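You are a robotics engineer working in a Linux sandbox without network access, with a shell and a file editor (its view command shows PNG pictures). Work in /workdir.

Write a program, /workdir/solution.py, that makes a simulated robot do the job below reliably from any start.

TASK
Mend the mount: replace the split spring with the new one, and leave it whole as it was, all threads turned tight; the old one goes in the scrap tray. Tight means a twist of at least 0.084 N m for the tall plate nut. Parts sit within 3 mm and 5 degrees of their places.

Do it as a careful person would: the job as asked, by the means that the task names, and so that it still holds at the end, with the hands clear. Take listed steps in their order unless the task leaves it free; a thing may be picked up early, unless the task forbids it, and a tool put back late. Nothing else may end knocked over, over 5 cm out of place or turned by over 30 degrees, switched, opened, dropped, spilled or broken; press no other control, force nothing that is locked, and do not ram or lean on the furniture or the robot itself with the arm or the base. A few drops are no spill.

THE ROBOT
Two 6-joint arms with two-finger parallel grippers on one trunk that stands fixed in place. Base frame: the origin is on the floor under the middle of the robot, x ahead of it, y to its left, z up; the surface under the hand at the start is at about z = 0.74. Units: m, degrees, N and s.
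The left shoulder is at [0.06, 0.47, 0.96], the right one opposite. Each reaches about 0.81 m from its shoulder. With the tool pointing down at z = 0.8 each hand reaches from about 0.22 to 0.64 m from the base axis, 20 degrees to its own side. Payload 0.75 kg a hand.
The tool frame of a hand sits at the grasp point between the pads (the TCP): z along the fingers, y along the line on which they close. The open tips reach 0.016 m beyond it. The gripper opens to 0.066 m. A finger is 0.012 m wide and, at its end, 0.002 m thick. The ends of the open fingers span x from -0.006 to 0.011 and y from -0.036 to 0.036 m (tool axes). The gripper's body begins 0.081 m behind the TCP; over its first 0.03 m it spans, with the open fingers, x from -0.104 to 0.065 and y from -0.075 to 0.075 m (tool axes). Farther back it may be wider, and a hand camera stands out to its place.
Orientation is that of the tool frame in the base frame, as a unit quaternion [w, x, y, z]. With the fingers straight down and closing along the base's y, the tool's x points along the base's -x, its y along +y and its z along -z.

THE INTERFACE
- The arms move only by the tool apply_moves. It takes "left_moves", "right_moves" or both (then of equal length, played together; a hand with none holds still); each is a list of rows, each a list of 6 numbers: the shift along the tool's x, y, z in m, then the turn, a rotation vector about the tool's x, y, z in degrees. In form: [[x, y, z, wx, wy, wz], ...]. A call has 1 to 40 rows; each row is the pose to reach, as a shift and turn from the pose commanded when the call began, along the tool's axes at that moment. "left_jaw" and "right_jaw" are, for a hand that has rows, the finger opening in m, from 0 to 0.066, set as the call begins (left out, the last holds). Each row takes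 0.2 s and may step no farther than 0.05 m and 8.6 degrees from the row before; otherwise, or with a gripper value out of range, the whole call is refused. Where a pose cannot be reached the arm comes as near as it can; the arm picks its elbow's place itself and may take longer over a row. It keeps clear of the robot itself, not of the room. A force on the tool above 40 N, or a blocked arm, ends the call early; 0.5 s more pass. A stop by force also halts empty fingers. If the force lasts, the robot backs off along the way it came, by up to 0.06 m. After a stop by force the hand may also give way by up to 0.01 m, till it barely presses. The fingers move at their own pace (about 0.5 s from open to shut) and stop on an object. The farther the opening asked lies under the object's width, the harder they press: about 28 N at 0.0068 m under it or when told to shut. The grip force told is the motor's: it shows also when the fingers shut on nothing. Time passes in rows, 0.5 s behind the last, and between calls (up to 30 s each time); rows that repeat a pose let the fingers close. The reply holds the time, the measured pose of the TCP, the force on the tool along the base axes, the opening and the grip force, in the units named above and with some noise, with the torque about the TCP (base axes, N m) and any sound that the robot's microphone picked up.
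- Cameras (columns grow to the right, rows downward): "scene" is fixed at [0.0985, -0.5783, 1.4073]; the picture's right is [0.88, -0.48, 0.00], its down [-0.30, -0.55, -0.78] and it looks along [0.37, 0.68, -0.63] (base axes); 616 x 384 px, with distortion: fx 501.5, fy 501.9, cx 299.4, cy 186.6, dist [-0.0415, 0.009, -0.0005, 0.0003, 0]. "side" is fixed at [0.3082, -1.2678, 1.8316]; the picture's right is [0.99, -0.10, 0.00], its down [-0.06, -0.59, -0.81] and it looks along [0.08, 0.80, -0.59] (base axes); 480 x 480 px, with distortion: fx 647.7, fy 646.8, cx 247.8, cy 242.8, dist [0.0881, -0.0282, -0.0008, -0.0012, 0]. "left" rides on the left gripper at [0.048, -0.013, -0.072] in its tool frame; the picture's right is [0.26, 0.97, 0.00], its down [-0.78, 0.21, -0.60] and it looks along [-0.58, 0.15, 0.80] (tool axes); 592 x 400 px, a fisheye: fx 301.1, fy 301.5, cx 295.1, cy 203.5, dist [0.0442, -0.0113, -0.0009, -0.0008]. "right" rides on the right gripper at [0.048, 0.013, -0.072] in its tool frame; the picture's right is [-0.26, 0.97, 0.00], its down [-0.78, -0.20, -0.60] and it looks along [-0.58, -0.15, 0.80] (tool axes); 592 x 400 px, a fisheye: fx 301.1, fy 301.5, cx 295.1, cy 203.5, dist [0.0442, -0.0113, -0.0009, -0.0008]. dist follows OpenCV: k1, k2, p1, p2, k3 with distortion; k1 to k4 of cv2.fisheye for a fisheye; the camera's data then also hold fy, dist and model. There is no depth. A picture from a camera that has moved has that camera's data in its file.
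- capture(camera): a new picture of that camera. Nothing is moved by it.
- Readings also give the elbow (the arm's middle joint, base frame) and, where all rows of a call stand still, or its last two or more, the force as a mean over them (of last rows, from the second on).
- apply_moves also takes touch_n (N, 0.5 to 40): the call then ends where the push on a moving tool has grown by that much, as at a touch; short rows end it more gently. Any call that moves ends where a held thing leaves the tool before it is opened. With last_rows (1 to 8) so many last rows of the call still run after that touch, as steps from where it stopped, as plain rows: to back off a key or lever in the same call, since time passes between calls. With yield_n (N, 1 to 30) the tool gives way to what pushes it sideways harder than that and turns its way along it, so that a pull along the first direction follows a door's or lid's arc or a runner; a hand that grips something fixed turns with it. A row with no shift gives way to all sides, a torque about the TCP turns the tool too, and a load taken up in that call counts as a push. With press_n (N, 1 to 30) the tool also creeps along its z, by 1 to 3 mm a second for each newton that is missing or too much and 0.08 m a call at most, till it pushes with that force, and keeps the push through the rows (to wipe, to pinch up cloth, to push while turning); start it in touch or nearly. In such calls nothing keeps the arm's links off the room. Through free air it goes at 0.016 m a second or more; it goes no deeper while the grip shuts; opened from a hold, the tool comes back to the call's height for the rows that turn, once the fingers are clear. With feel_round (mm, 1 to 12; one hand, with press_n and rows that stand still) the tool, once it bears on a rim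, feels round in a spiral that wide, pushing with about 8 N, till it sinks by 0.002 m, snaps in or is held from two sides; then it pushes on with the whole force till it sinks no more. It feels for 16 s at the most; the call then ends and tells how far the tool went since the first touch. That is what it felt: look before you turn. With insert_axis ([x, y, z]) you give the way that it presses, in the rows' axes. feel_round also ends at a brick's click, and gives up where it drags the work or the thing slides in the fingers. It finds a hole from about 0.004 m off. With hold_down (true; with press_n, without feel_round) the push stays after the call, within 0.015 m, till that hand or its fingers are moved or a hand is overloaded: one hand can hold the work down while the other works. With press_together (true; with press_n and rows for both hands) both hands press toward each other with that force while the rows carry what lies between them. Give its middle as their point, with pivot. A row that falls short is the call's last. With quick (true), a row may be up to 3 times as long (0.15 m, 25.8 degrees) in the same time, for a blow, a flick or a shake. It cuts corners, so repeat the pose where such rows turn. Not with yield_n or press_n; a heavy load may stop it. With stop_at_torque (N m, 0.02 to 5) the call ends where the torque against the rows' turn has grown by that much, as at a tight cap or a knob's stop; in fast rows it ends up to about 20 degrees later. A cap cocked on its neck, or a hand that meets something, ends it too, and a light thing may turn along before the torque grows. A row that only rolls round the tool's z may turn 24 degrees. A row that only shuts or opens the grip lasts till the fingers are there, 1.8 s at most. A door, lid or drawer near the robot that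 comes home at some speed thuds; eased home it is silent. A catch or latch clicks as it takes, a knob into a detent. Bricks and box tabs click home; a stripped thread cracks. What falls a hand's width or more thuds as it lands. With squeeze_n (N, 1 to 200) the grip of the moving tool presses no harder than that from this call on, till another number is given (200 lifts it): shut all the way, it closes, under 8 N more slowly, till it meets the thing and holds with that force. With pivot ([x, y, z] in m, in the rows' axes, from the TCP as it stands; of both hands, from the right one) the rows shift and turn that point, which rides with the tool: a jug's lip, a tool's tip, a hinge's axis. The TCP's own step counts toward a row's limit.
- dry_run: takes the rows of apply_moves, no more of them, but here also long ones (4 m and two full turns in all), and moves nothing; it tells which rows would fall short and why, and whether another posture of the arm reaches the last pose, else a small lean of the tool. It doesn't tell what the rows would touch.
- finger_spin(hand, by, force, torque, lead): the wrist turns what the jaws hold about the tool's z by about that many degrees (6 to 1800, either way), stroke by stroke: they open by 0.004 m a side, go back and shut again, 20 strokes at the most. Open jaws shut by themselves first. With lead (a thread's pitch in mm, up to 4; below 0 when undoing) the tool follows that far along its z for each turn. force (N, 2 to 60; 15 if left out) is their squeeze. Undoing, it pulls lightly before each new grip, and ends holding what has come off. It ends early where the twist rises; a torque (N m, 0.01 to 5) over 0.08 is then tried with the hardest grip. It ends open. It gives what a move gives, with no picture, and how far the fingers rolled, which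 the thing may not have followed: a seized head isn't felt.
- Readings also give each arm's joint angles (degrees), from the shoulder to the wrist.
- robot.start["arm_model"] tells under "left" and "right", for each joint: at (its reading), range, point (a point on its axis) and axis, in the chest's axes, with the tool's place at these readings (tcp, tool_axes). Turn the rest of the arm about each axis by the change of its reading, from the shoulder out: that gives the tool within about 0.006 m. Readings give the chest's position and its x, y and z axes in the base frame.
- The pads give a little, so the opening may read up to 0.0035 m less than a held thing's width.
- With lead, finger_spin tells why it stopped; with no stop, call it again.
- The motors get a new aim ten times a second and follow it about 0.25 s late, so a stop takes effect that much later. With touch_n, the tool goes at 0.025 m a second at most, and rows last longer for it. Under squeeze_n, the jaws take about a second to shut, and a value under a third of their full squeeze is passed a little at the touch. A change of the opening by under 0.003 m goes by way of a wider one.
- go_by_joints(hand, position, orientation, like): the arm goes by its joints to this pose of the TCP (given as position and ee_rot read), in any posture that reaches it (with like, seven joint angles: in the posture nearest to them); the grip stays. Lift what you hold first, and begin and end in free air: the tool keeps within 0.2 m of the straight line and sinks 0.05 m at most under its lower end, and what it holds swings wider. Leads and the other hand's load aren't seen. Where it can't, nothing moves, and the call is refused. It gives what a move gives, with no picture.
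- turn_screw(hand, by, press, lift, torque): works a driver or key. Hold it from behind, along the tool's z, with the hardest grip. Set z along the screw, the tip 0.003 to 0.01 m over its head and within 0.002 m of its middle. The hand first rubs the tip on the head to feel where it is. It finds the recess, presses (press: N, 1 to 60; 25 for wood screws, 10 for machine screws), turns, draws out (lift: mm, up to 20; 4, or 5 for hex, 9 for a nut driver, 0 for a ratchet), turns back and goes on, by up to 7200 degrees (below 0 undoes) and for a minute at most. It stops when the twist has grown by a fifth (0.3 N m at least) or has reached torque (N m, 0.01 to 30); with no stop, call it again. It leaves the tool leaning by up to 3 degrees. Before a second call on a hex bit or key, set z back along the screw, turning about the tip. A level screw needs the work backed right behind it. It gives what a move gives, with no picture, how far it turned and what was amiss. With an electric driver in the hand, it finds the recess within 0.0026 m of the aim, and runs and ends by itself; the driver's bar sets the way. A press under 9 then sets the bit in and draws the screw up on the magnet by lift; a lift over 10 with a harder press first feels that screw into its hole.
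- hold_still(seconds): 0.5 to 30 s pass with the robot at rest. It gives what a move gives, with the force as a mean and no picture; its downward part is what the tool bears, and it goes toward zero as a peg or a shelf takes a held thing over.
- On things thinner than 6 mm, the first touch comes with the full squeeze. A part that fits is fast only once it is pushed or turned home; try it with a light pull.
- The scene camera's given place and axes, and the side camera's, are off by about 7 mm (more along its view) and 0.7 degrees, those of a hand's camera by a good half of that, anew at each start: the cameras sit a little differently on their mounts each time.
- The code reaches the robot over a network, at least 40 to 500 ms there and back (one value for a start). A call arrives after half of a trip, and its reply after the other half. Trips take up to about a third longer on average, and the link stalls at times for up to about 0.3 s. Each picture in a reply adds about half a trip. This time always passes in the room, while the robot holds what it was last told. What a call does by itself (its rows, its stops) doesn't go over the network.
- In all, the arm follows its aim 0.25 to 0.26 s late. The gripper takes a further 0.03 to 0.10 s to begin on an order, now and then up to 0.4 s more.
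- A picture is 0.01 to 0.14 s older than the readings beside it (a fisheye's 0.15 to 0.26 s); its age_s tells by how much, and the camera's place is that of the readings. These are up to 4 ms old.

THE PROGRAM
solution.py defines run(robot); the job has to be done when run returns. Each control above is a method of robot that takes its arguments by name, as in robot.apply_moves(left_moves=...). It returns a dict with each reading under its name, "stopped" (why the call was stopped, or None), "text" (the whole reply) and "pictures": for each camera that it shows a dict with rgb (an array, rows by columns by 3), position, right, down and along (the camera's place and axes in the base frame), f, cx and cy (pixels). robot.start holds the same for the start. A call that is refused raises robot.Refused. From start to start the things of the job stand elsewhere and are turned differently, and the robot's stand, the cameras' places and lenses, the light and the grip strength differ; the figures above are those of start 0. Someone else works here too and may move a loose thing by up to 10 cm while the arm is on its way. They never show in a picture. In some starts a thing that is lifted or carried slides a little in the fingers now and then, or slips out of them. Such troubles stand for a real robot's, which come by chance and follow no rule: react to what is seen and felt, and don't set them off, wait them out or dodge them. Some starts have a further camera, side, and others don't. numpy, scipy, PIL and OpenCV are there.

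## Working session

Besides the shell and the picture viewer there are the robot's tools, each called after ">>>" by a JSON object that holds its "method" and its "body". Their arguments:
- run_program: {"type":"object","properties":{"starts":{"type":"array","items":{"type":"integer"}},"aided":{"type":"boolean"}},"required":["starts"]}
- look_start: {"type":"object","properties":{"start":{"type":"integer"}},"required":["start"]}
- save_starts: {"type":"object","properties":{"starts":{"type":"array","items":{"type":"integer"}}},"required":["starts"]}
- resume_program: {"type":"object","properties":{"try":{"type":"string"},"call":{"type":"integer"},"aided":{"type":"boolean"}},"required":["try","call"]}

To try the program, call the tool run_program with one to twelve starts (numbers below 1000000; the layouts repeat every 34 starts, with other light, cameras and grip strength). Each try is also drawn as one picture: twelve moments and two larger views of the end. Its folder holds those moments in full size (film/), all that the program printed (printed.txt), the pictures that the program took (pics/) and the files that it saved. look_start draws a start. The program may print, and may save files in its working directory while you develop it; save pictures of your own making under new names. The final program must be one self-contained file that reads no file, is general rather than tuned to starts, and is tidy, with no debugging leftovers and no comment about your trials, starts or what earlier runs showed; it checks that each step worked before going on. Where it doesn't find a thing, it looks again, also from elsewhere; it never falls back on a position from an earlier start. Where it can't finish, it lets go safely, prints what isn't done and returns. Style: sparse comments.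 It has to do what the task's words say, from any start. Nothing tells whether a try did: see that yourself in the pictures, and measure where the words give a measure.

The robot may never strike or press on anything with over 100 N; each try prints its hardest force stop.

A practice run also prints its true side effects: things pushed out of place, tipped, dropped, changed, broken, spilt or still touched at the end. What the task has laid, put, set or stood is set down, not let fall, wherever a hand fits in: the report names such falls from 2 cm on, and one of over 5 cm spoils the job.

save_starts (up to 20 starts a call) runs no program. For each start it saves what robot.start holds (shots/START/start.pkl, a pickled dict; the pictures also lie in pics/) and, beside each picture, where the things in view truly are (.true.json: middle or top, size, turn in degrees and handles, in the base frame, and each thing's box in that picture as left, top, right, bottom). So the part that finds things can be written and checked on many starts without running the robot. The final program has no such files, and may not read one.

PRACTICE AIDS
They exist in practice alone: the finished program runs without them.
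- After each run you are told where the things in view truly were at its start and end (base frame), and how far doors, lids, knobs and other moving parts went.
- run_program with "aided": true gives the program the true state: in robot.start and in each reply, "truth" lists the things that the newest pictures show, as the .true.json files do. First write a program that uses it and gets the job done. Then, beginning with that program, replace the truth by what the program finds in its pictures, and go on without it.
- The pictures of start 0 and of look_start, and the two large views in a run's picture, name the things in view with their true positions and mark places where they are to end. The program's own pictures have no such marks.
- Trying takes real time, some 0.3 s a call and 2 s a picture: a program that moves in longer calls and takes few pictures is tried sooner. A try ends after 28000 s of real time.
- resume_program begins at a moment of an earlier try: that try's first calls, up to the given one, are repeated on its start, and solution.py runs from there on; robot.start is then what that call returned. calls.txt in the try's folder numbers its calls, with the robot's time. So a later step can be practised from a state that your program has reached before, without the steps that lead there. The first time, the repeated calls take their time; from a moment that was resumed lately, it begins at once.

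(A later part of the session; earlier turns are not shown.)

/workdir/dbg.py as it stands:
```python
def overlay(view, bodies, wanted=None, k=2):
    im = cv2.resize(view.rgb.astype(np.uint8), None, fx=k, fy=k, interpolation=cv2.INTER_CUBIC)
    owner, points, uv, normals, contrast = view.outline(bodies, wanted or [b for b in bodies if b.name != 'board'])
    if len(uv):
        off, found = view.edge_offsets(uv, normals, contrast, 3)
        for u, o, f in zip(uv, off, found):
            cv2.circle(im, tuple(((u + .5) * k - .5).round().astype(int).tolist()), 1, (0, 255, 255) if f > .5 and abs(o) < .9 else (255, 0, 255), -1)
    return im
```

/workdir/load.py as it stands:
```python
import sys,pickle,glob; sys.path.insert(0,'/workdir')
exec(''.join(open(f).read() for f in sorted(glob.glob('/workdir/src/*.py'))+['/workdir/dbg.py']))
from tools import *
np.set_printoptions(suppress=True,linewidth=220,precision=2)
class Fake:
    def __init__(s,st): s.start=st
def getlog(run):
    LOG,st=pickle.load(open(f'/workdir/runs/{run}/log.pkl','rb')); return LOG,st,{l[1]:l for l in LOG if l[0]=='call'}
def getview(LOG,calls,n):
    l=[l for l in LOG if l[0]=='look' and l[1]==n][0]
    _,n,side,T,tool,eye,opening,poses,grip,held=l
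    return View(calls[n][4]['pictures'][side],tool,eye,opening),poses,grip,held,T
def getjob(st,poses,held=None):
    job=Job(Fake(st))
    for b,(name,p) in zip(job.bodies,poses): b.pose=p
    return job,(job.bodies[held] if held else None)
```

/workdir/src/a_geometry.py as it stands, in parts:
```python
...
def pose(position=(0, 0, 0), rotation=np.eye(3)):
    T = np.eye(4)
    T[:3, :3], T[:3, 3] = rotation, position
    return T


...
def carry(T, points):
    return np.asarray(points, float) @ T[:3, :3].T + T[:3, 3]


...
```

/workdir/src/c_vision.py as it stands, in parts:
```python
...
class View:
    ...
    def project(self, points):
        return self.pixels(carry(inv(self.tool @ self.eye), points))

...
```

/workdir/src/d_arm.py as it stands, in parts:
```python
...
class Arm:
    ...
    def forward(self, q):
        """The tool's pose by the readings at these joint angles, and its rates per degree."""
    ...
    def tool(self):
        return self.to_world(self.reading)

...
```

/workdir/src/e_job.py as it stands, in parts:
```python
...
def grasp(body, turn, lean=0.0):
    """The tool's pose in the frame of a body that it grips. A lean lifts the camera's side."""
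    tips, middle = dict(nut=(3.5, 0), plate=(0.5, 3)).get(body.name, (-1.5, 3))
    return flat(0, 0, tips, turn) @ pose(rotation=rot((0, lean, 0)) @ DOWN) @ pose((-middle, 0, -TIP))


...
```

View /workdir/tmp/a.png

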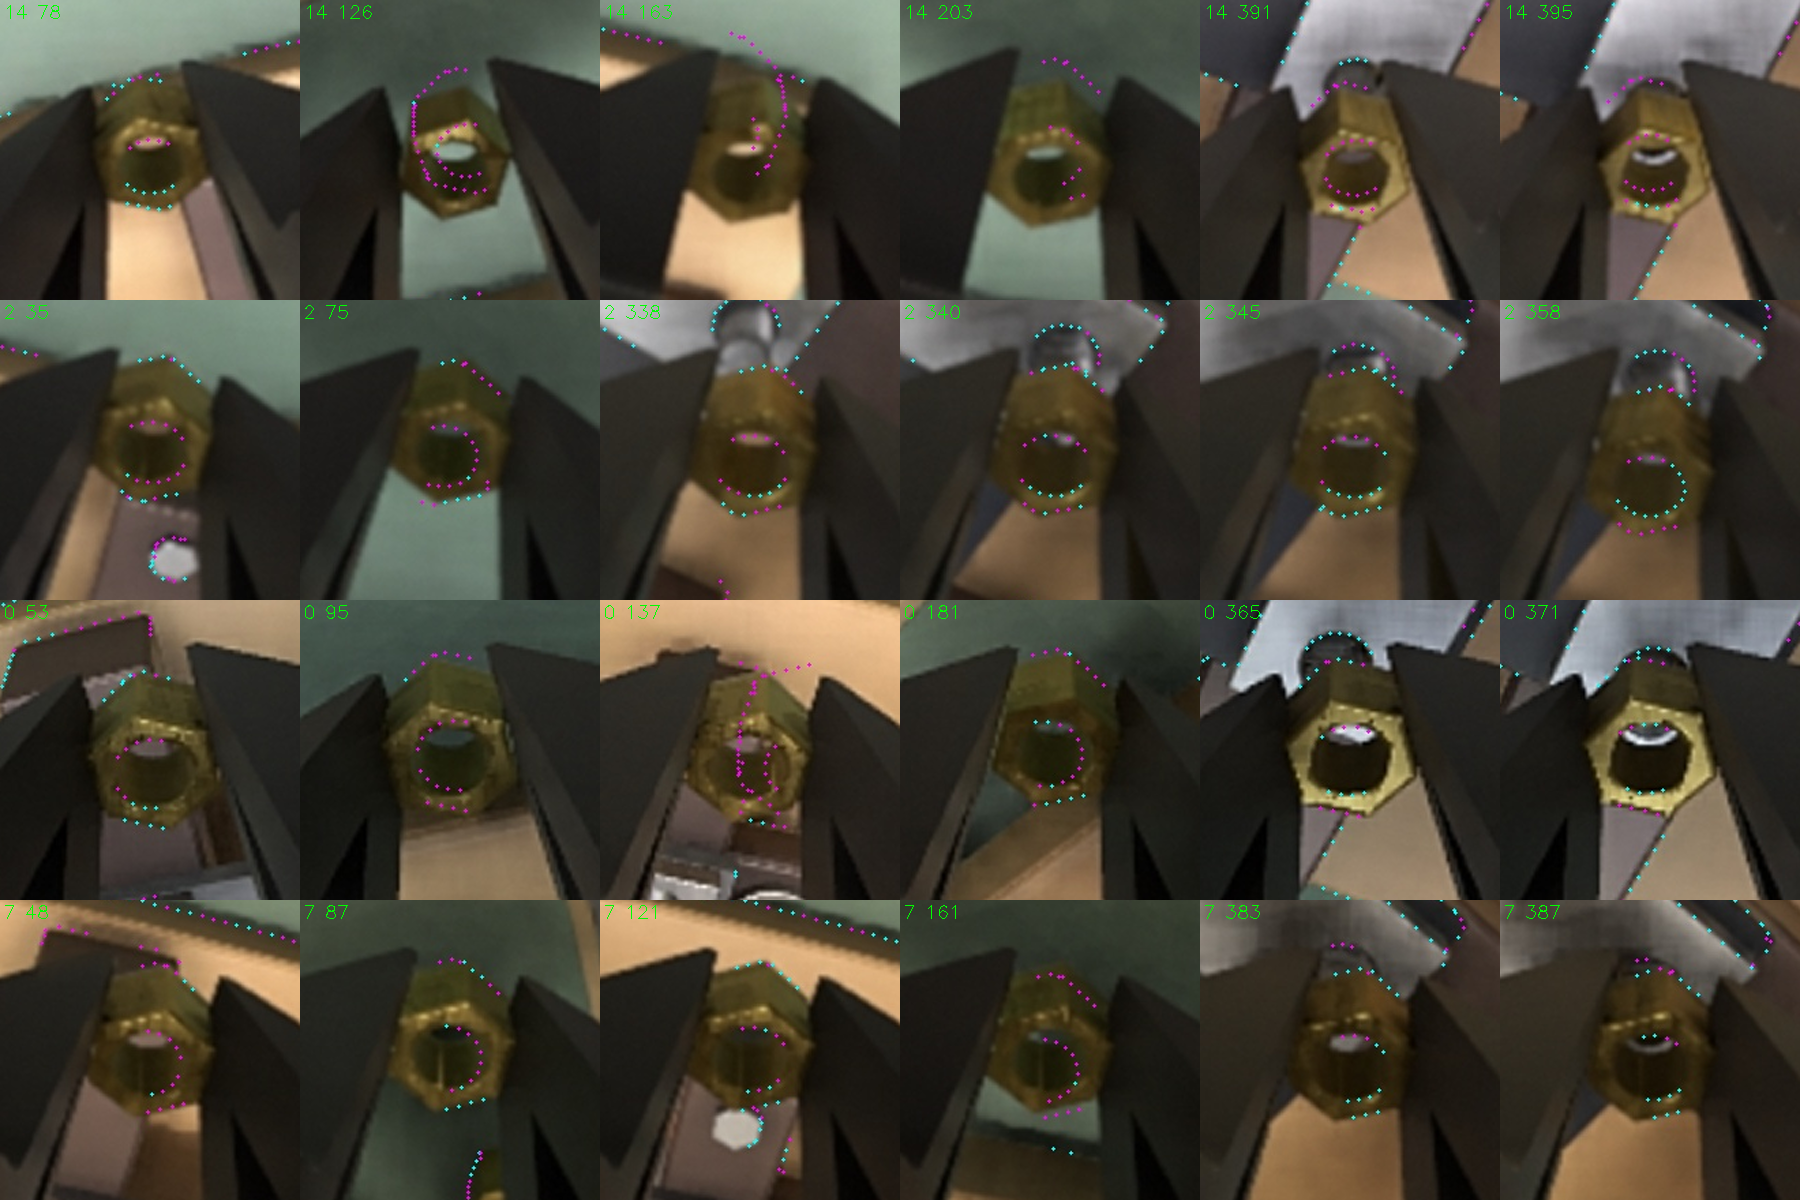

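```bash
cd /workdir && cat > t5.py <<'E'
exec(open('load.py').read())
import time
ims=[]
for run in ['012_start14','012_start2','012_start0','012_start7']:
    LOG,st,calls=getlog(run)
    L=[l for l in LOG if l[0]=='look' and l[9] is not None and l[7][l[9]][0]=='nut']
    out=[]
    for k,l in enumerate(L):
        n=l[1]
        view,poses,grip,held,T=getview(LOG,calls,n)
        job,h=getjob(st,poses,held)
        nominal=inv(grasp(h,180)); 
        res=[]
        for dx in (0,-2,2,-4,4,-6,6):
            h.pose=view.tool@pose((dx,0,0))@nominal
            s=view.fit(job.bodies,{h:[2,.3,.01,.01,.01,.5]},None,None,(6,4,3))[h]
            res.append((s[0]-0.3*s[1],s,(inv(view.tool)@h.pose)[0,3],h.pose))
        best=max(res,key=lambda r:r[0]); h.pose=best[3]
        others=[r[1][0] for r in res if abs(r[2]-best[2])>1]
        out.append('%d:%.1f(%d/%d,%d)'%(n,best[2],*best[1],max(others+[0])))
        if k in ((0,3,4,7,9,10) if run!='012_start2' else (0,3,8,9,10,11)):
            im=overlay(view,job.bodies,[h])[...,::-1]
            c=(view.project(carry(view.tool,[(0,0,10)]))[0]*2).astype(int)
            crop=np.ascontiguousarray(im[c[1]-100:c[1]+100,c[0]-100:c[0]+100])
            crop=cv2.resize(crop,(240,240),interpolation=cv2.INTER_CUBIC); cv2.putText(crop,f'{run[9:]} {n}',(3,18),0,.6,(0,255,0),1); ims.append(crop)
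    print(run,' '.join(out))
cv2.imwrite('tmp/a.png',np.vstack([np.hstack(ims[k:k+6]) for k in range(0,24,6)]))
E
time python t5.py
```

```text
012_start14 78:-1.0(17/24,5) 80:-1.0(20/24,0) 124:-2.1(16/35,6) 126:-2.1(22/35,6) 163:-3.2(7/15,2) 165:-2.4(11/15,0) 201:-2.8(8/14,2) 203:-2.8(10/13,1) 389:-2.8(15/26,5) 391:-2.8(14/26,5) 395:-2.8(16/26,5) 440:-1.4(18/25,5) 442:-1.4(17/25,5) 445:-1.8(19/26,5) 486:0.1(7/15,5) 488:0.5(6/15,5) 491:0.6(8/15,3) 536:0.3(9/17,3) 538:0.4(12/17,0) 545:-0.4(11/16,3) 559:-1.8(8/13,3)
012_start2 35:0.9(19/26,2) 37:1.1(19/26,0) 73:0.9(14/26,6) 75:0.8(17/26,0) 114:-2.0(20/29,3) 116:-1.6(24/29,0) 150:0.3(21/27,4) 152:0.3(26/27,0) 338:-0.9(15/27,7) 340:-0.8(21/28,4) 345:-1.0(22/28,3) 358:-3.9(22/30,2) 368:-5.5(22/30,4) 381:-7.1(14/31,2) 397:-8.0(19/29,5) 399:-7.9(17/29,4) 404:-7.9(18/28,1) 417:-8.1(20/28,3) 427:-6.0(0/1,1) 440:-6.0(0/1,0) 505:-0.8(23/27,3) 507:-1.0(19/28,0) 509:-0.7(23/27,2) 561:-2.0(20/29,7) 563:-2.1(23/29,6) 565:-1.9(28/28,5) 617:-2.2(19/29,6) 619:-2.4(17/30,1) 623:-3.3(20/30,4)
012_start0 53:-1.9(14/22,3) 55:-2.0(17/22,3) 93:-0.3(12/23,4) 95:-0.5(17/23,3) 137:-1.7(12/22,3) 139:-2.0(11/22,4) 179:0.8(23/23,3) 181:0.7(23/23,2) 363:0.1(12/21,4) 365:-0.2(14/21,2) 371:0.1(11/21,4) 413:-0.5(17/23,3) 415:-0.5(17/23,5) 423:-0.4(19/23,6) 469:-3.3(13/25,8) 471:-2.7(12/26,4) 478:-3.1(16/26,5) 522:-1.1(9/22,9) 524:-1.1(11/22,2) 528:-2.1(13/21,1)
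012_start7 48:-0.7(14/19,2) 50:-0.8(18/19,1) 85:0.1(14/18,1) 87:0.0(19/21,3) 121:-0.1(18/21,4) 123:-0.1(19/21,1) 159:-0.3(15/19,5) 161:-0.3(19/19,0) 381:-1.1(12/21,6) 383:-1.1(16/21,5) 387:-1.2(18/21,4) 426:-0.8(12/19,3) 428:-0.8(15/19,2) 433:-1.3(19/20,4) 438:-1.1(15/20,4) 440:-1.2(15/19,2) 448:-1.7(19/20,1) 493:-0.7(14/19,4) 495:-0.7(16/19,3) 499:-0.7(15/19,3) 559:-0.9(15/21,4) 561:-0.9(14/21,1) 563:-0.8(17/22,4)
real	0m32.183s
user	0m27.309s
sys	0m0.795s
```

View /workdir/tmp/a.png

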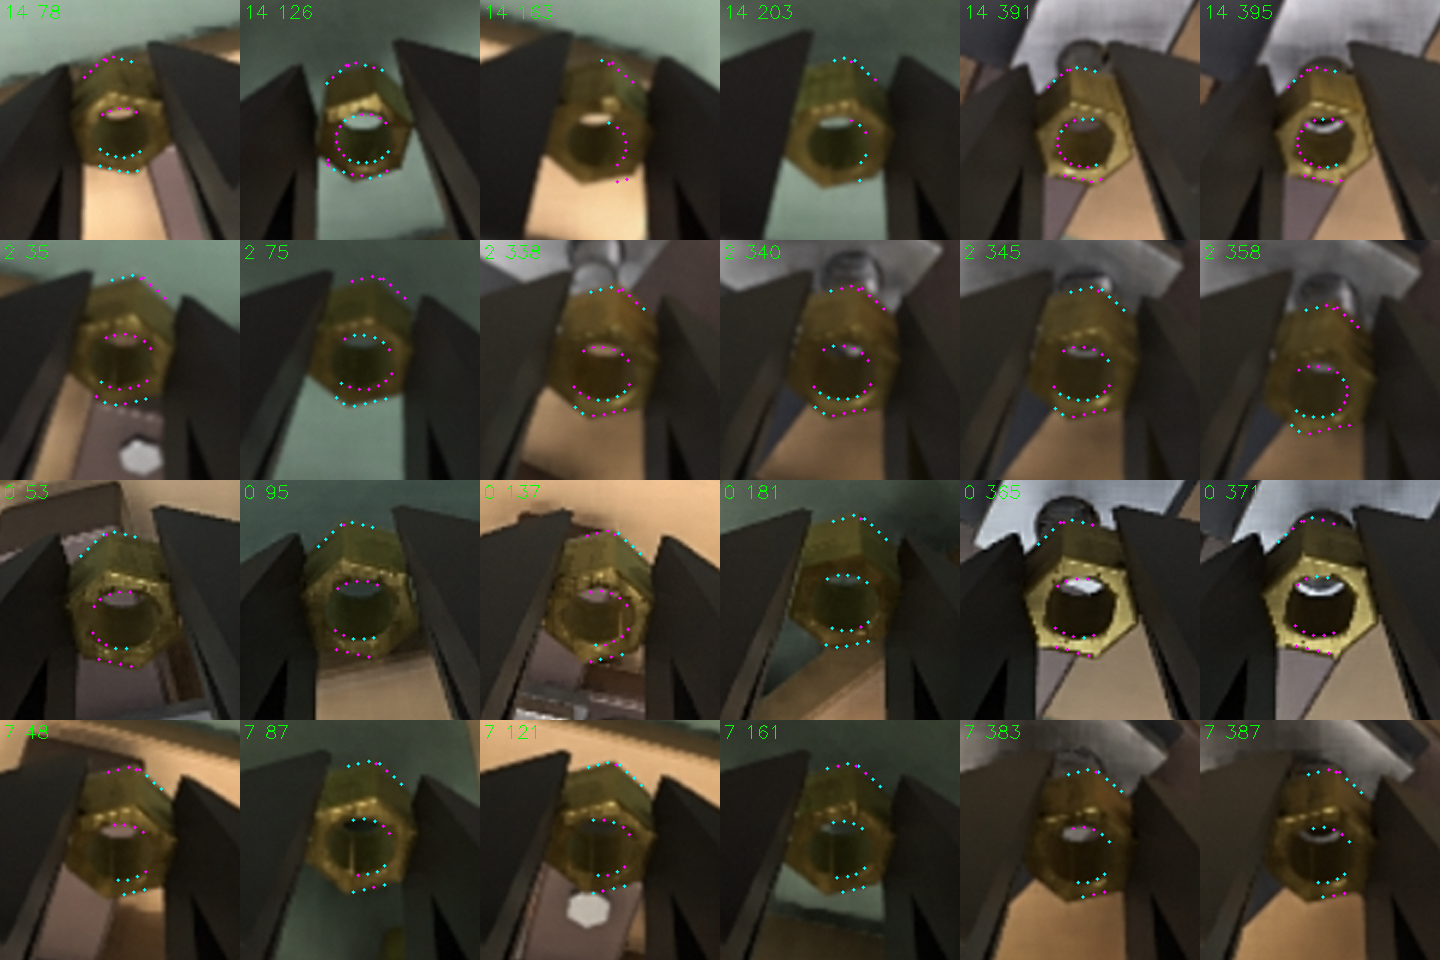

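```bash
cd /workdir && cat > t5.py <<'E'
exec(open('load.py').read())
ims=[]
for run in ['012_start14','012_start2','012_start0','012_start7']:
    LOG,st,calls=getlog(run)
    L=[l for l in LOG if l[0]=='look' and l[9] is not None and l[7][l[9]][0]!='nut']
    out=[];last=None
    for k,l in enumerate(L):
        n=l[1]
        view,poses,grip,held,T=getview(LOG,calls,n)
        job,h=getjob(st,poses,held)
        h.pose=view.tool@grip
        s=view.fit(job.bodies,{h:[3,.4,2,.5,3,.7]},None,None,(8,5,3))[h]
        g=gap(grip,inv(view.tool)@h.pose)
        if last!=held: out.append('\n  '+h.name[:2])
        out.append('%d/%d x%.1f z%.1f t%.1f;'%(*s,g[0],g[2],g[4]))
        if last!=held and len(ims)<24:
            im=overlay(view,job.bodies,[h])[...,::-1]
            crop=np.ascontiguousarray(im[60:660,340:840])
            crop=cv2.resize(crop,(250,300),interpolation=cv2.INTER_AREA); cv2.putText(crop,f'{run[9:]} {n}',(3,18),0,.6,(0,255,0),1); ims.append(crop)
        last=held
    print(run,' '.join(out))
cv2.imwrite('tmp/a.png',np.vstack([np.hstack(ims[k:k+6]) for k in range(0,12,6)]))
E
time python t5.py
```

```text
012_start14 
  pl 87/87 x-0.6 z0.9 t-0.7; 77/87 x-0.3 z0.6 t-0.6; 
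  pl 65/81 x0.3 z-0.6 t0.5; 74/81 x-0.0 z0.1 t-0.2; 
  sp 82/98 x0.6 z-0.2 t-0.2; 0/0 x0.0 z-0.0 t0.0; 
  ne 98/102 x-0.7 z-2.6 t3.2; 100/103 x-0.5 z-2.2 t2.9; 102/103 x-0.4 z-1.8 t2.4; 101/103 x-0.1 z-0.2 t0.2; 
  pl 76/86 x0.3 z-0.8 t0.7; 86/89 x0.2 z-0.4 t0.4; 83/89 x0.1 z-0.1 t0.2; 
  pl 45/81 x0.8 z-1.3 t1.2; 45/78 x0.3 z-0.7 t0.9; 40/81 x0.5 z-0.8 t0.6;
012_start2 
  pl 77/91 x-0.1 z0.2 t-0.2; 88/91 x-0.5 z0.9 t-1.0; 
  pl 75/91 x-0.1 z0.2 t-0.2; 88/92 x-0.5 z0.8 t-0.9; 
  sp 88/98 x-0.1 z0.0 t0.0; 0/0 x0.0 z0.0 t0.0; 
  ne 94/99 x-0.0 z0.0 t-0.0; 96/99 x0.0 z0.0 t-0.0; 93/99 x0.0 z-0.0 t0.0; 
  pl 80/90 x-0.6 z1.2 t-1.2; 79/85 x-0.3 z0.6 t-0.7; 88/89 x-0.3 z0.6 t-0.7; 
  pl 66/89 x-0.2 z0.4 t-0.4; 49/91 x-0.0 z0.1 t-0.2; 79/88 x-0.0 z0.1 t-0.0;
012_start0 
  pl 61/87 x-0.2 z0.4 t-0.4; 71/88 x-0.7 z1.2 t-1.2; 
  pl 69/88 x-0.1 z0.1 t-0.2; 85/88 x-0.4 z0.7 t-0.6; 
  sp 93/96 x0.2 z-0.1 t0.0; 0/0 x0.0 z0.0 t0.0; 
  ne 93/93 x-0.0 z0.0 t0.0; 93/93 x-0.0 z0.0 t-0.0; 89/93 x0.0 z-0.0 t0.0; 
  pl 80/89 x-0.2 z0.5 t-0.8; 91/91 x-0.1 z0.2 t-0.3; 91/91 x-0.0 z0.1 t-0.1; 
  pl 65/85 x-0.4 z0.8 t-0.8; 60/85 x-0.1 z0.3 t-0.3; 51/85 x0.8 z-0.6 t-1.1;
012_start7 
  pl 70/88 x0.0 z-0.0 t0.1; 88/88 x-0.3 z0.5 t-0.5; 
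  pl 73/87 x-0.0 z0.1 t-0.1; 85/87 x-0.2 z0.4 t-0.4; 
  sp 91/92 x0.2 z-0.1 t-0.1; 0/0 x0.0 z0.0 t-0.0; 
  ne 61/64 x0.2 z0.1 t-0.2; 99/100 x-0.1 z0.0 t0.0; 79/90 x4.3 z0.2 t-4.7; 81/90 x2.3 z-0.2 t-2.2; 77/90 x0.2 z-0.1 t-0.1; 
  pl 87/87 x-0.2 z0.3 t-0.5; 85/87 x-0.1 z0.2 t-0.3; 83/87 x-0.0 z0.1 t-0.1; 
  pl 55/87 x0.1 z-0.1 t0.1; 42/87 x0.8 z-0.6 t-0.8; 47/86 x0.4 z-0.1 t-0.9;
real	0m10.699s
user	0m10.187s
sys	0m0.348s
```

View /workdir/tmp/a.png

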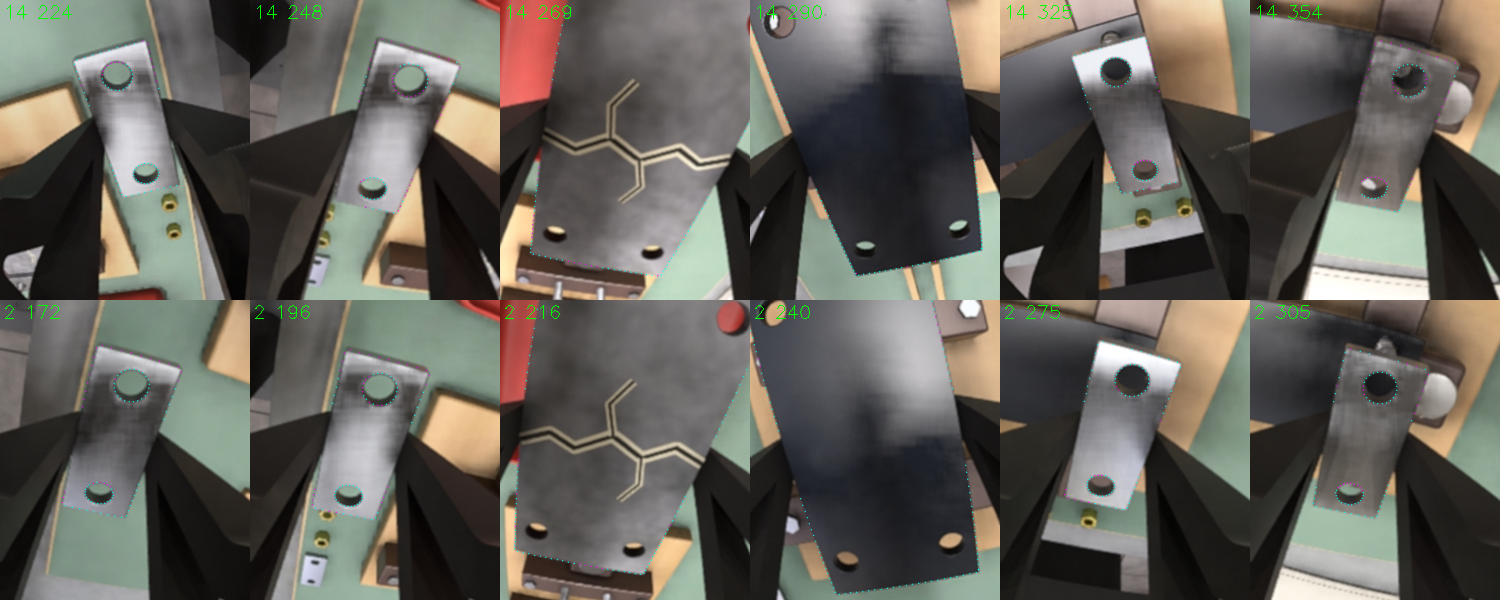

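```bash
cd /workdir && grep -E "^ > (carry_to|slide_mount|set_down)|^  > slide_mount" runs/012_start7/trace.txt | cut -c1-120; python - <<'E'
exec(open('load.py').read())
import re
for run in ['012_start0','012_start7','011_start0','010_start0','010_start1','010_start3']:
    try: LOG,st,calls=getlog(run)
    except Exception as e: print(run,e); continue
    for l in LOG:
        if l[0]=='send' and l[11] and 'spring' in l[11]:
            _,n,side,c0,q0,t0,cmds,q1,t1,r,k,held=l
            rep=calls[n][4]; F=np.array(rep[side+'_force'])
            if np.hypot(*F[:2])>11 or r: print(run,n,len(cmds),F,(np.array(rep[side+'_position'])-np.array(calls[n-1][4][side+'_position']))*1e3,(r or '')[:40])
E
```

```text
  > slide_mount (split spring[ 0.  0. 46.], [-21.  24.   0.]) t=10
 > set_down (left, [-113.  -43.    0.]) t=118
 > set_down (left, [-113.  -83.    0.]) t=213
 > set_down (left, [-113.   37.    0.]) t=307
 > set_down (left, [-113.   -3.    0.]) t=405
 > carry_to (plate[  0. -45.  52.], [-113. -143.    0.]) t=420
 > carry_to (plate[-0. 46. 52.], [-112.   97.    0.]) t=461
 > carry_to (split spring[ 1.  0. 46.], [ -4. 230.   4.]) t=501
 > carry_to (new spring[ 117. -265.    9.], [ -88. -203.    0.]) t=541
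 > slide_mount (new spring[-0. -0. 46.], [ 22.2 -23.4   0. ]) t=1286
012_start0 14 8 [-4.5 13.1  0.4] [-0.1 -0.5  0.1] 
012_start0 15 7 [-10.5  22.4   1.8] [ 0.1 -0.8  0.5] 
012_start0 16 7 [17.9 -2.3  0.2] [ 0.1 -0.4 -0.3] 
012_start0 17 7 [-8.6 22.   1.6] [-34.8 -30.9   0.5] 
012_start0 18 9 [ 12.3 -16.8  -3. ] [-0.2  0.4 -0.4] 
012_start0 246 36 [10.  -6.1 -2.7] [ 13.3 271.1   6.7] 
012_start0 268 39 [-10.1 -15.   -0.5] [-129.2  208.1    2.2] 
012_start0 275 1 [ -9.3 -13.6   0.2] [0.8 1.1 6. ] 
012_start0 281 2 [-10.  -14.4  -0.1] [ 0.4  0.9 -2.5] 
012_start0 282 2 [7.5 9.4 0.2] [-0.5 -1.4 -4.3] 
012_start0 283 2 [10.  12.2  2.8] [ 0.1  0.4 -0.3] 
012_start0 284 2 [-10.2 -12.2   5.5] [ 0.3  1.1 -0.4] 
012_start0 569 16 [  2.5 -20.1  -7.3] [ 0.1  1.5 -0.6] 
012_start0 571 2 [-25.1  16.5   5.8] [ 0.4 -0.2  0.1] 
012_start7 11 11 [ 19.  -19.4  -8.7] [-17.4  18.2   0.5] 
012_start7 12 3 [ 13.1 -15.5  -9.7] [-4.8  5.1  0.5] Traceback (most recent call last):
  File "<stdin>", line 10, in <module>
KeyError: 'left_position'
```

```bash
cd /workdir && awk '/> slide_mount/{on=1} /> unscrew/{on=0} on' runs/012_start0/trace.txt | grep -E "#" | cut -c1-190
```

```text
     #3 move r t[-179.9 -296.4  246.8] y-178.3 q6 45 lag -0.2 o65.9/0 Fz2 T0.03
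     #4 move l t[  0.5   2.5 101.4] y-89.9 q6 -141 lag -0.1 o66.1/0 Fz-1 T0.03
     #5 LOOK corr [19.1 16.8 -1.6  0.2 -0.9  0.8] mo192/247 tr89/94 sp53/57 pl8/8 pl23/29 nu63/76 nu4/6 nu72/73 nu74/79 
     #6 move l t[ 0.2  3.2 70.3] y-90.1 q6 -142 lag -0.0 o66.1/0 Fz3 T-0.11
     #7 LOOK corr [-0.6  0.9 -0.4  0.1 -0.   0.3] mo187/241 tr66/70 sp57/59 pl10/10 pl16/24 nu58/71 nu17/18 nu72/72 nu71/73 
     #8 move l t[-0.6  3.7 55.7] y-90.1 q6 -141 lag 0.4 o66.1/0 Fz2 T-0.02
     #9 move l t[-0.7  2.9 41.5] y-90.2 q6 -141 lag 0.3 o66.1/0 Fz3 T-0.04
     #10 trim l t[-0.6  2.9 41.1] y-90.2 q6 -141 lag 0.3 o66.1/0 Fz2 T-0.06
     #11 trim l t[-0.2  3.7 41. ] y-89.7 q6 -141 lag -0.1 o66.1/0 Fz1 T-0.01
     #12 trim l t[-0.4  3.8 44.5] y-90.0 q6 -141 lag 0.2 o66.1/0 Fz-0 T0.01
     #13 jaws l t[-0.3  3.8 44.5] y-90.0 q6 -141 lag 0.2 o57.3/28 Fz2 T-0.12
   #14 move l H[-0.3 -0.4 46. ] y90.0 q6 -142 lag -1.8 o57.1/28 Fz0 T-0.27
   #15 move l H[-0.1 -1.  46.4] y90.8 q6 -143 lag -2.3 o57.3/28 Fz2 T-0.16
   #16 move l H[ 0.1 -1.6 46.2] y91.6 q6 -143 lag -2.1 o57.3/28 Fz0 T-0.38
   #17 move l H[-34.7 -33.1  46.8] y90.0 q6 -146 lag 0.8 o57.3/28 Fz2 T0.17
   #18 move l H[-35.1 -32.9  46.4] y89.6 q6 -145 lag 2.4 o57.3/28 Fz-3 T0.39
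   #19 relax l H[-35.1 -32.8  46.4] y89.6 q6 -145 lag -0.0 o57.3/28 Fz-2 T0.03
   #20 jaws l H[-35.3 -32.6  46.4] y89.5 q6 -145 lag -0.0 o66.0/0 Fz-0 T0.04
   #21 move l t[-0.8  4.8 65.4] y-90.0 q6 -145 lag -0.2 o66.0/0 Fz-6 T0.09
   #22 LOOK corr [-0.2 -1.3  1.4 -0.  -0.   0.7] mo177/240 tr52/57 sp56/59 pl10/10 pl15/24 nu62/76 nu9/13 nu72/72 nu70/73 
    #562 move l t[ -0.2  -0.3 104.7] y-90.4 q6 -146 lag 0.3 o65.8/0 Fz-0 T-0.02
    #563 LOOK corr [ 0.7  0.  -0.5  0.5 -0.8  0.2] mo215/307 ne68/71 tr81/87 pl44/50 pl37/46 nu46/53 nu25/50 nu71/73 nu68/79 
    #564 move l t[ 0.8  1.9 70.1] y-89.7 q6 -145 lag 0.9 o65.8/0 Fz3 T0.00
    #565 LOOK corr [ 0.6  0.2 -0.5 -0.1 -0.2  0.3] mo188/248 ne60/64 tr55/60 pl31/39 pl36/44 nu69/71 nu14/26 nu74/79 nu70/75 
    #566 move l t[ 0.4  2.  56.6] y-90.0 q6 -144 lag 1.0 o65.8/0 Fz3 T-0.01
    #567 move l t[ 0.9  3.3 42.6] y-90.4 q6 -144 lag 0.7 o65.8/0 Fz3 T0.05
    #568 jaws l t[ 0.3  3.2 42.2] y-90.5 q6 -144 lag 0.5 o57.0/28 Fz5 T-0.04
  #569 move l H[ 0.1  0.5 45.1] y88.9 q6 -142 lag 3.7 o57.0/28 Fz-7 T0.56
  #570 move l H[31.5 35.5 45.3] y86.7 q6 -136 lag 0.6 o57.0/28 Fz-5 T0.04
  #571 move l H[32.  35.4 45.3] y87.0 q6 -136 lag -2.3 o57.0/28 Fz6 T-0.47
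  #572 relax l H[32.  35.1 45.7] y87.0 q6 -136 lag 0.2 o57.0/28 Fz-8 T-0.03
  #573 jaws l H[33.1 34.3 49.4] y87.2 q6 -136 lag 0.2 o65.9/0 Fz-4 T-0.09
  #574 move l t[ 3.6  1.6 77.1] y-89.8 q6 -137 lag 0.6 o65.9/0 Fz-5 T0.02
  #575 LOOK corr [ 0.3  0.9  0.8 -0.2 -0.1 -0.4] mo204/262 ne59/65 tr71/76 pl37/41 pl36/44 nu69/71 nu26/30 nu67/71 nu66/71 
 #576 move l t[  3.6   3.  101.8] y-90.2 q6 -137 lag 0.6 o65.9/0 Fz-6 T0.08
 #577 move l t[-178.4  248.7  249. ] y179.4 q6 -45 lag 0.9 o65.9/0 Fz2 T0.01
```

```bash
cd /workdir && grep "slide_mount" runs/012_start0/trace.txt; python - <<'E'
exec(open('load.py').read())
np.set_printoptions(precision=1)
for run,ns in [('012_start0',[13,14,15,16,17,18,19,568,569,570,571,572]),('012_start7',[10,11,12,13,608,609,610,611,612])]:
    LOG,st,calls=getlog(run)
    arms={s:Arm(Fake(st),s) for s in ('left','right')}
    for l in LOG:
        if l[0]=='send' and l[1] in ns:
            _,n,side,c0,q0,t0,cmds,q1,t1,r,k,held=l
            a=arms[side]; rep=calls[n][4]
            print(run[9:],n,len(cmds),'cmd',a.forward(cmds[-1])[0][:3,3],'at',a.forward(q1)[0][:3,3],'lag',cmds[-1]-q1,'F',rep[side+'_force'],rep['time_s'])
E
```

```text
  > slide_mount (split spring[ 0.  0. 46.], [-15. -15.   0.]) t=10
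 > slide_mount (new spring[ 1. -2. 46.], [34.6 33.   0. ]) t=1276
0 13 3 cmd [448.   18.3 824.5] at [444.3  21.8 812.4] lag [-0.1 -0.8 -0.7  0.2  0.1  0.2] F [0.8, 0.0, 1.8] 29.6
0 14 8 cmd [430.8   1.8 824.4] at [444.2  21.2 812.5] lag [ 2.1 -0.4 -1.5  0.3  0.4 -1.8] F [-4.5, 13.1, 0.4] 32.1
0 15 7 cmd [414.3 -12.7 824.4] at [444.4  20.5 813. ] lag [ 3.8 -0.7 -0.7  1.4 -0.7 -2.3] F [-10.5, 22.4, 1.8] 34.4
0 16 7 cmd [399.6 -27.3 839. ] at [444.5  20.  812.7] lag [ 5.5 -2.2 -0.5  2.2 -0.7 -2.1] F [17.9, -2.3, 0.2] 36.6
0 17 7 cmd [381.3 -36.8 823.7] at [409.7 -10.9 813.2] lag [ 3.1 -0.7 -0.4  1.9 -0.4  0.8] F [-8.6, 22.0, 1.6] 39.0
0 18 9 cmd [406.3 -18.4 835. ] at [409.5 -10.4 812.8] lag [ 0.6 -1.9 -0.4  0.5  0.5  2.4] F [12.3, -16.8, -3.0] 41.6
0 19 2 cmd [412.7 -14.6 828.1] at [409.5 -10.3 812.8] lag [ 0.  -1.2 -0.5  0.  -0.  -0. ] F [-2.1, 2.3, -1.9] 42.9
0 568 3 cmd [404.7  -6.8 802. ] at [405.   -8.9 809.6] lag [-0.1  0.8 -0.1 -0.   0.   0.5] F [-4.2, 6.1, 5.1] 1290.8
0 569 16 cmd [443.8  23.3 819.4] at [405.1  -7.4 809. ] lag [-4.6 -1.  -0.2 -0.8  1.   3.7] F [2.5, -20.1, -7.3] 1295.0
0 570 16 cmd [477.6  56.9 817.6] at [437.6  26.4 809.3] lag [-4.3 -0.3 -1.  -1.8  0.2  0.6] F [-7.3, -5.7, -4.6] 1299.1
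0 571 2 cmd [477.2  52.5 807.9] at [438.   26.2 809.4] lag [-3.9  0.8 -1.2 -2.  -1.  -2.3] F [-25.1, 16.5, 5.8] 1300.3
0 572 2 cmd [441.6  22.1 824.4] at [438.   25.9 809.8] lag [-0.1 -1.3 -0.3  0.2 -0.2  0.2] F [5.3, -5.9, -8.4] 1301.6
7 10 3 cmd [447.5  75.2 817.6] at [444.7  75.7 812.9] lag [-0.1 -0.5 -0.1 -0.2 -0.3 -0.1] F [-10.6, 8.7, 3.4] 26.1
7 11 11 cmd [428.7  95.7 833. ] at [427.3  93.9 813.4] lag [-0.2 -2.5  0.7 -0.2  0.7  0.6] F [19.0, -19.4, -8.7] 29.1
7 12 3 cmd [425.  102.8 832.2] at [422.5  99.  813.9] lag [-0.4 -2.3  0.5 -0.3  1.1  1.1] F [13.1, -15.5, -9.7] 30.4
7 13 2 cmd [426.6  95.  827.2] at [422.4  99.  813.9] lag [-0.  -1.2 -0.5  0.1 -0.   0. ] F [-2.4, 3.6, -4.4] 31.6
7 608 3 cmd [413.4  99.1 807.2] at [418.   98.  813.5] lag [ 0.3  0.5  0.4 -0.1  0.   0.6] F [-2.4, 3.4, 4.3] 1301.0
7 609 11 cmd [436.8  74.2 809.2] at [418.4  96.5 812.6] lag [ 0.3  4.3 -7.7  0.   0.4 -0.5] F [8.1, -6.8, 4.4] 1303.2
7 610 11 cmd [442.5  73.9 816. ] at [433.1  81.5 812.2] lag [-0.1  0.6 -2.  -0.1 -0.9 -1. ] F [-16.8, 18.0, 6.9] 1306.2
7 611 4 cmd [448.6  64.8 817.6] at [438.6  76.1 812. ] lag [ 0.2  0.6 -2.4 -0.3 -1.3 -1.6] F [-20.3, 21.9, 6.1] 1307.8
7 612 2 cmd [442.5  72.2 826. ] at [438.5  76.3 812.1] lag [ 0.  -1.  -0.9 -0.1  0.3 -0.1] F [10.8, -10.6, -3.3] 1309.0
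```

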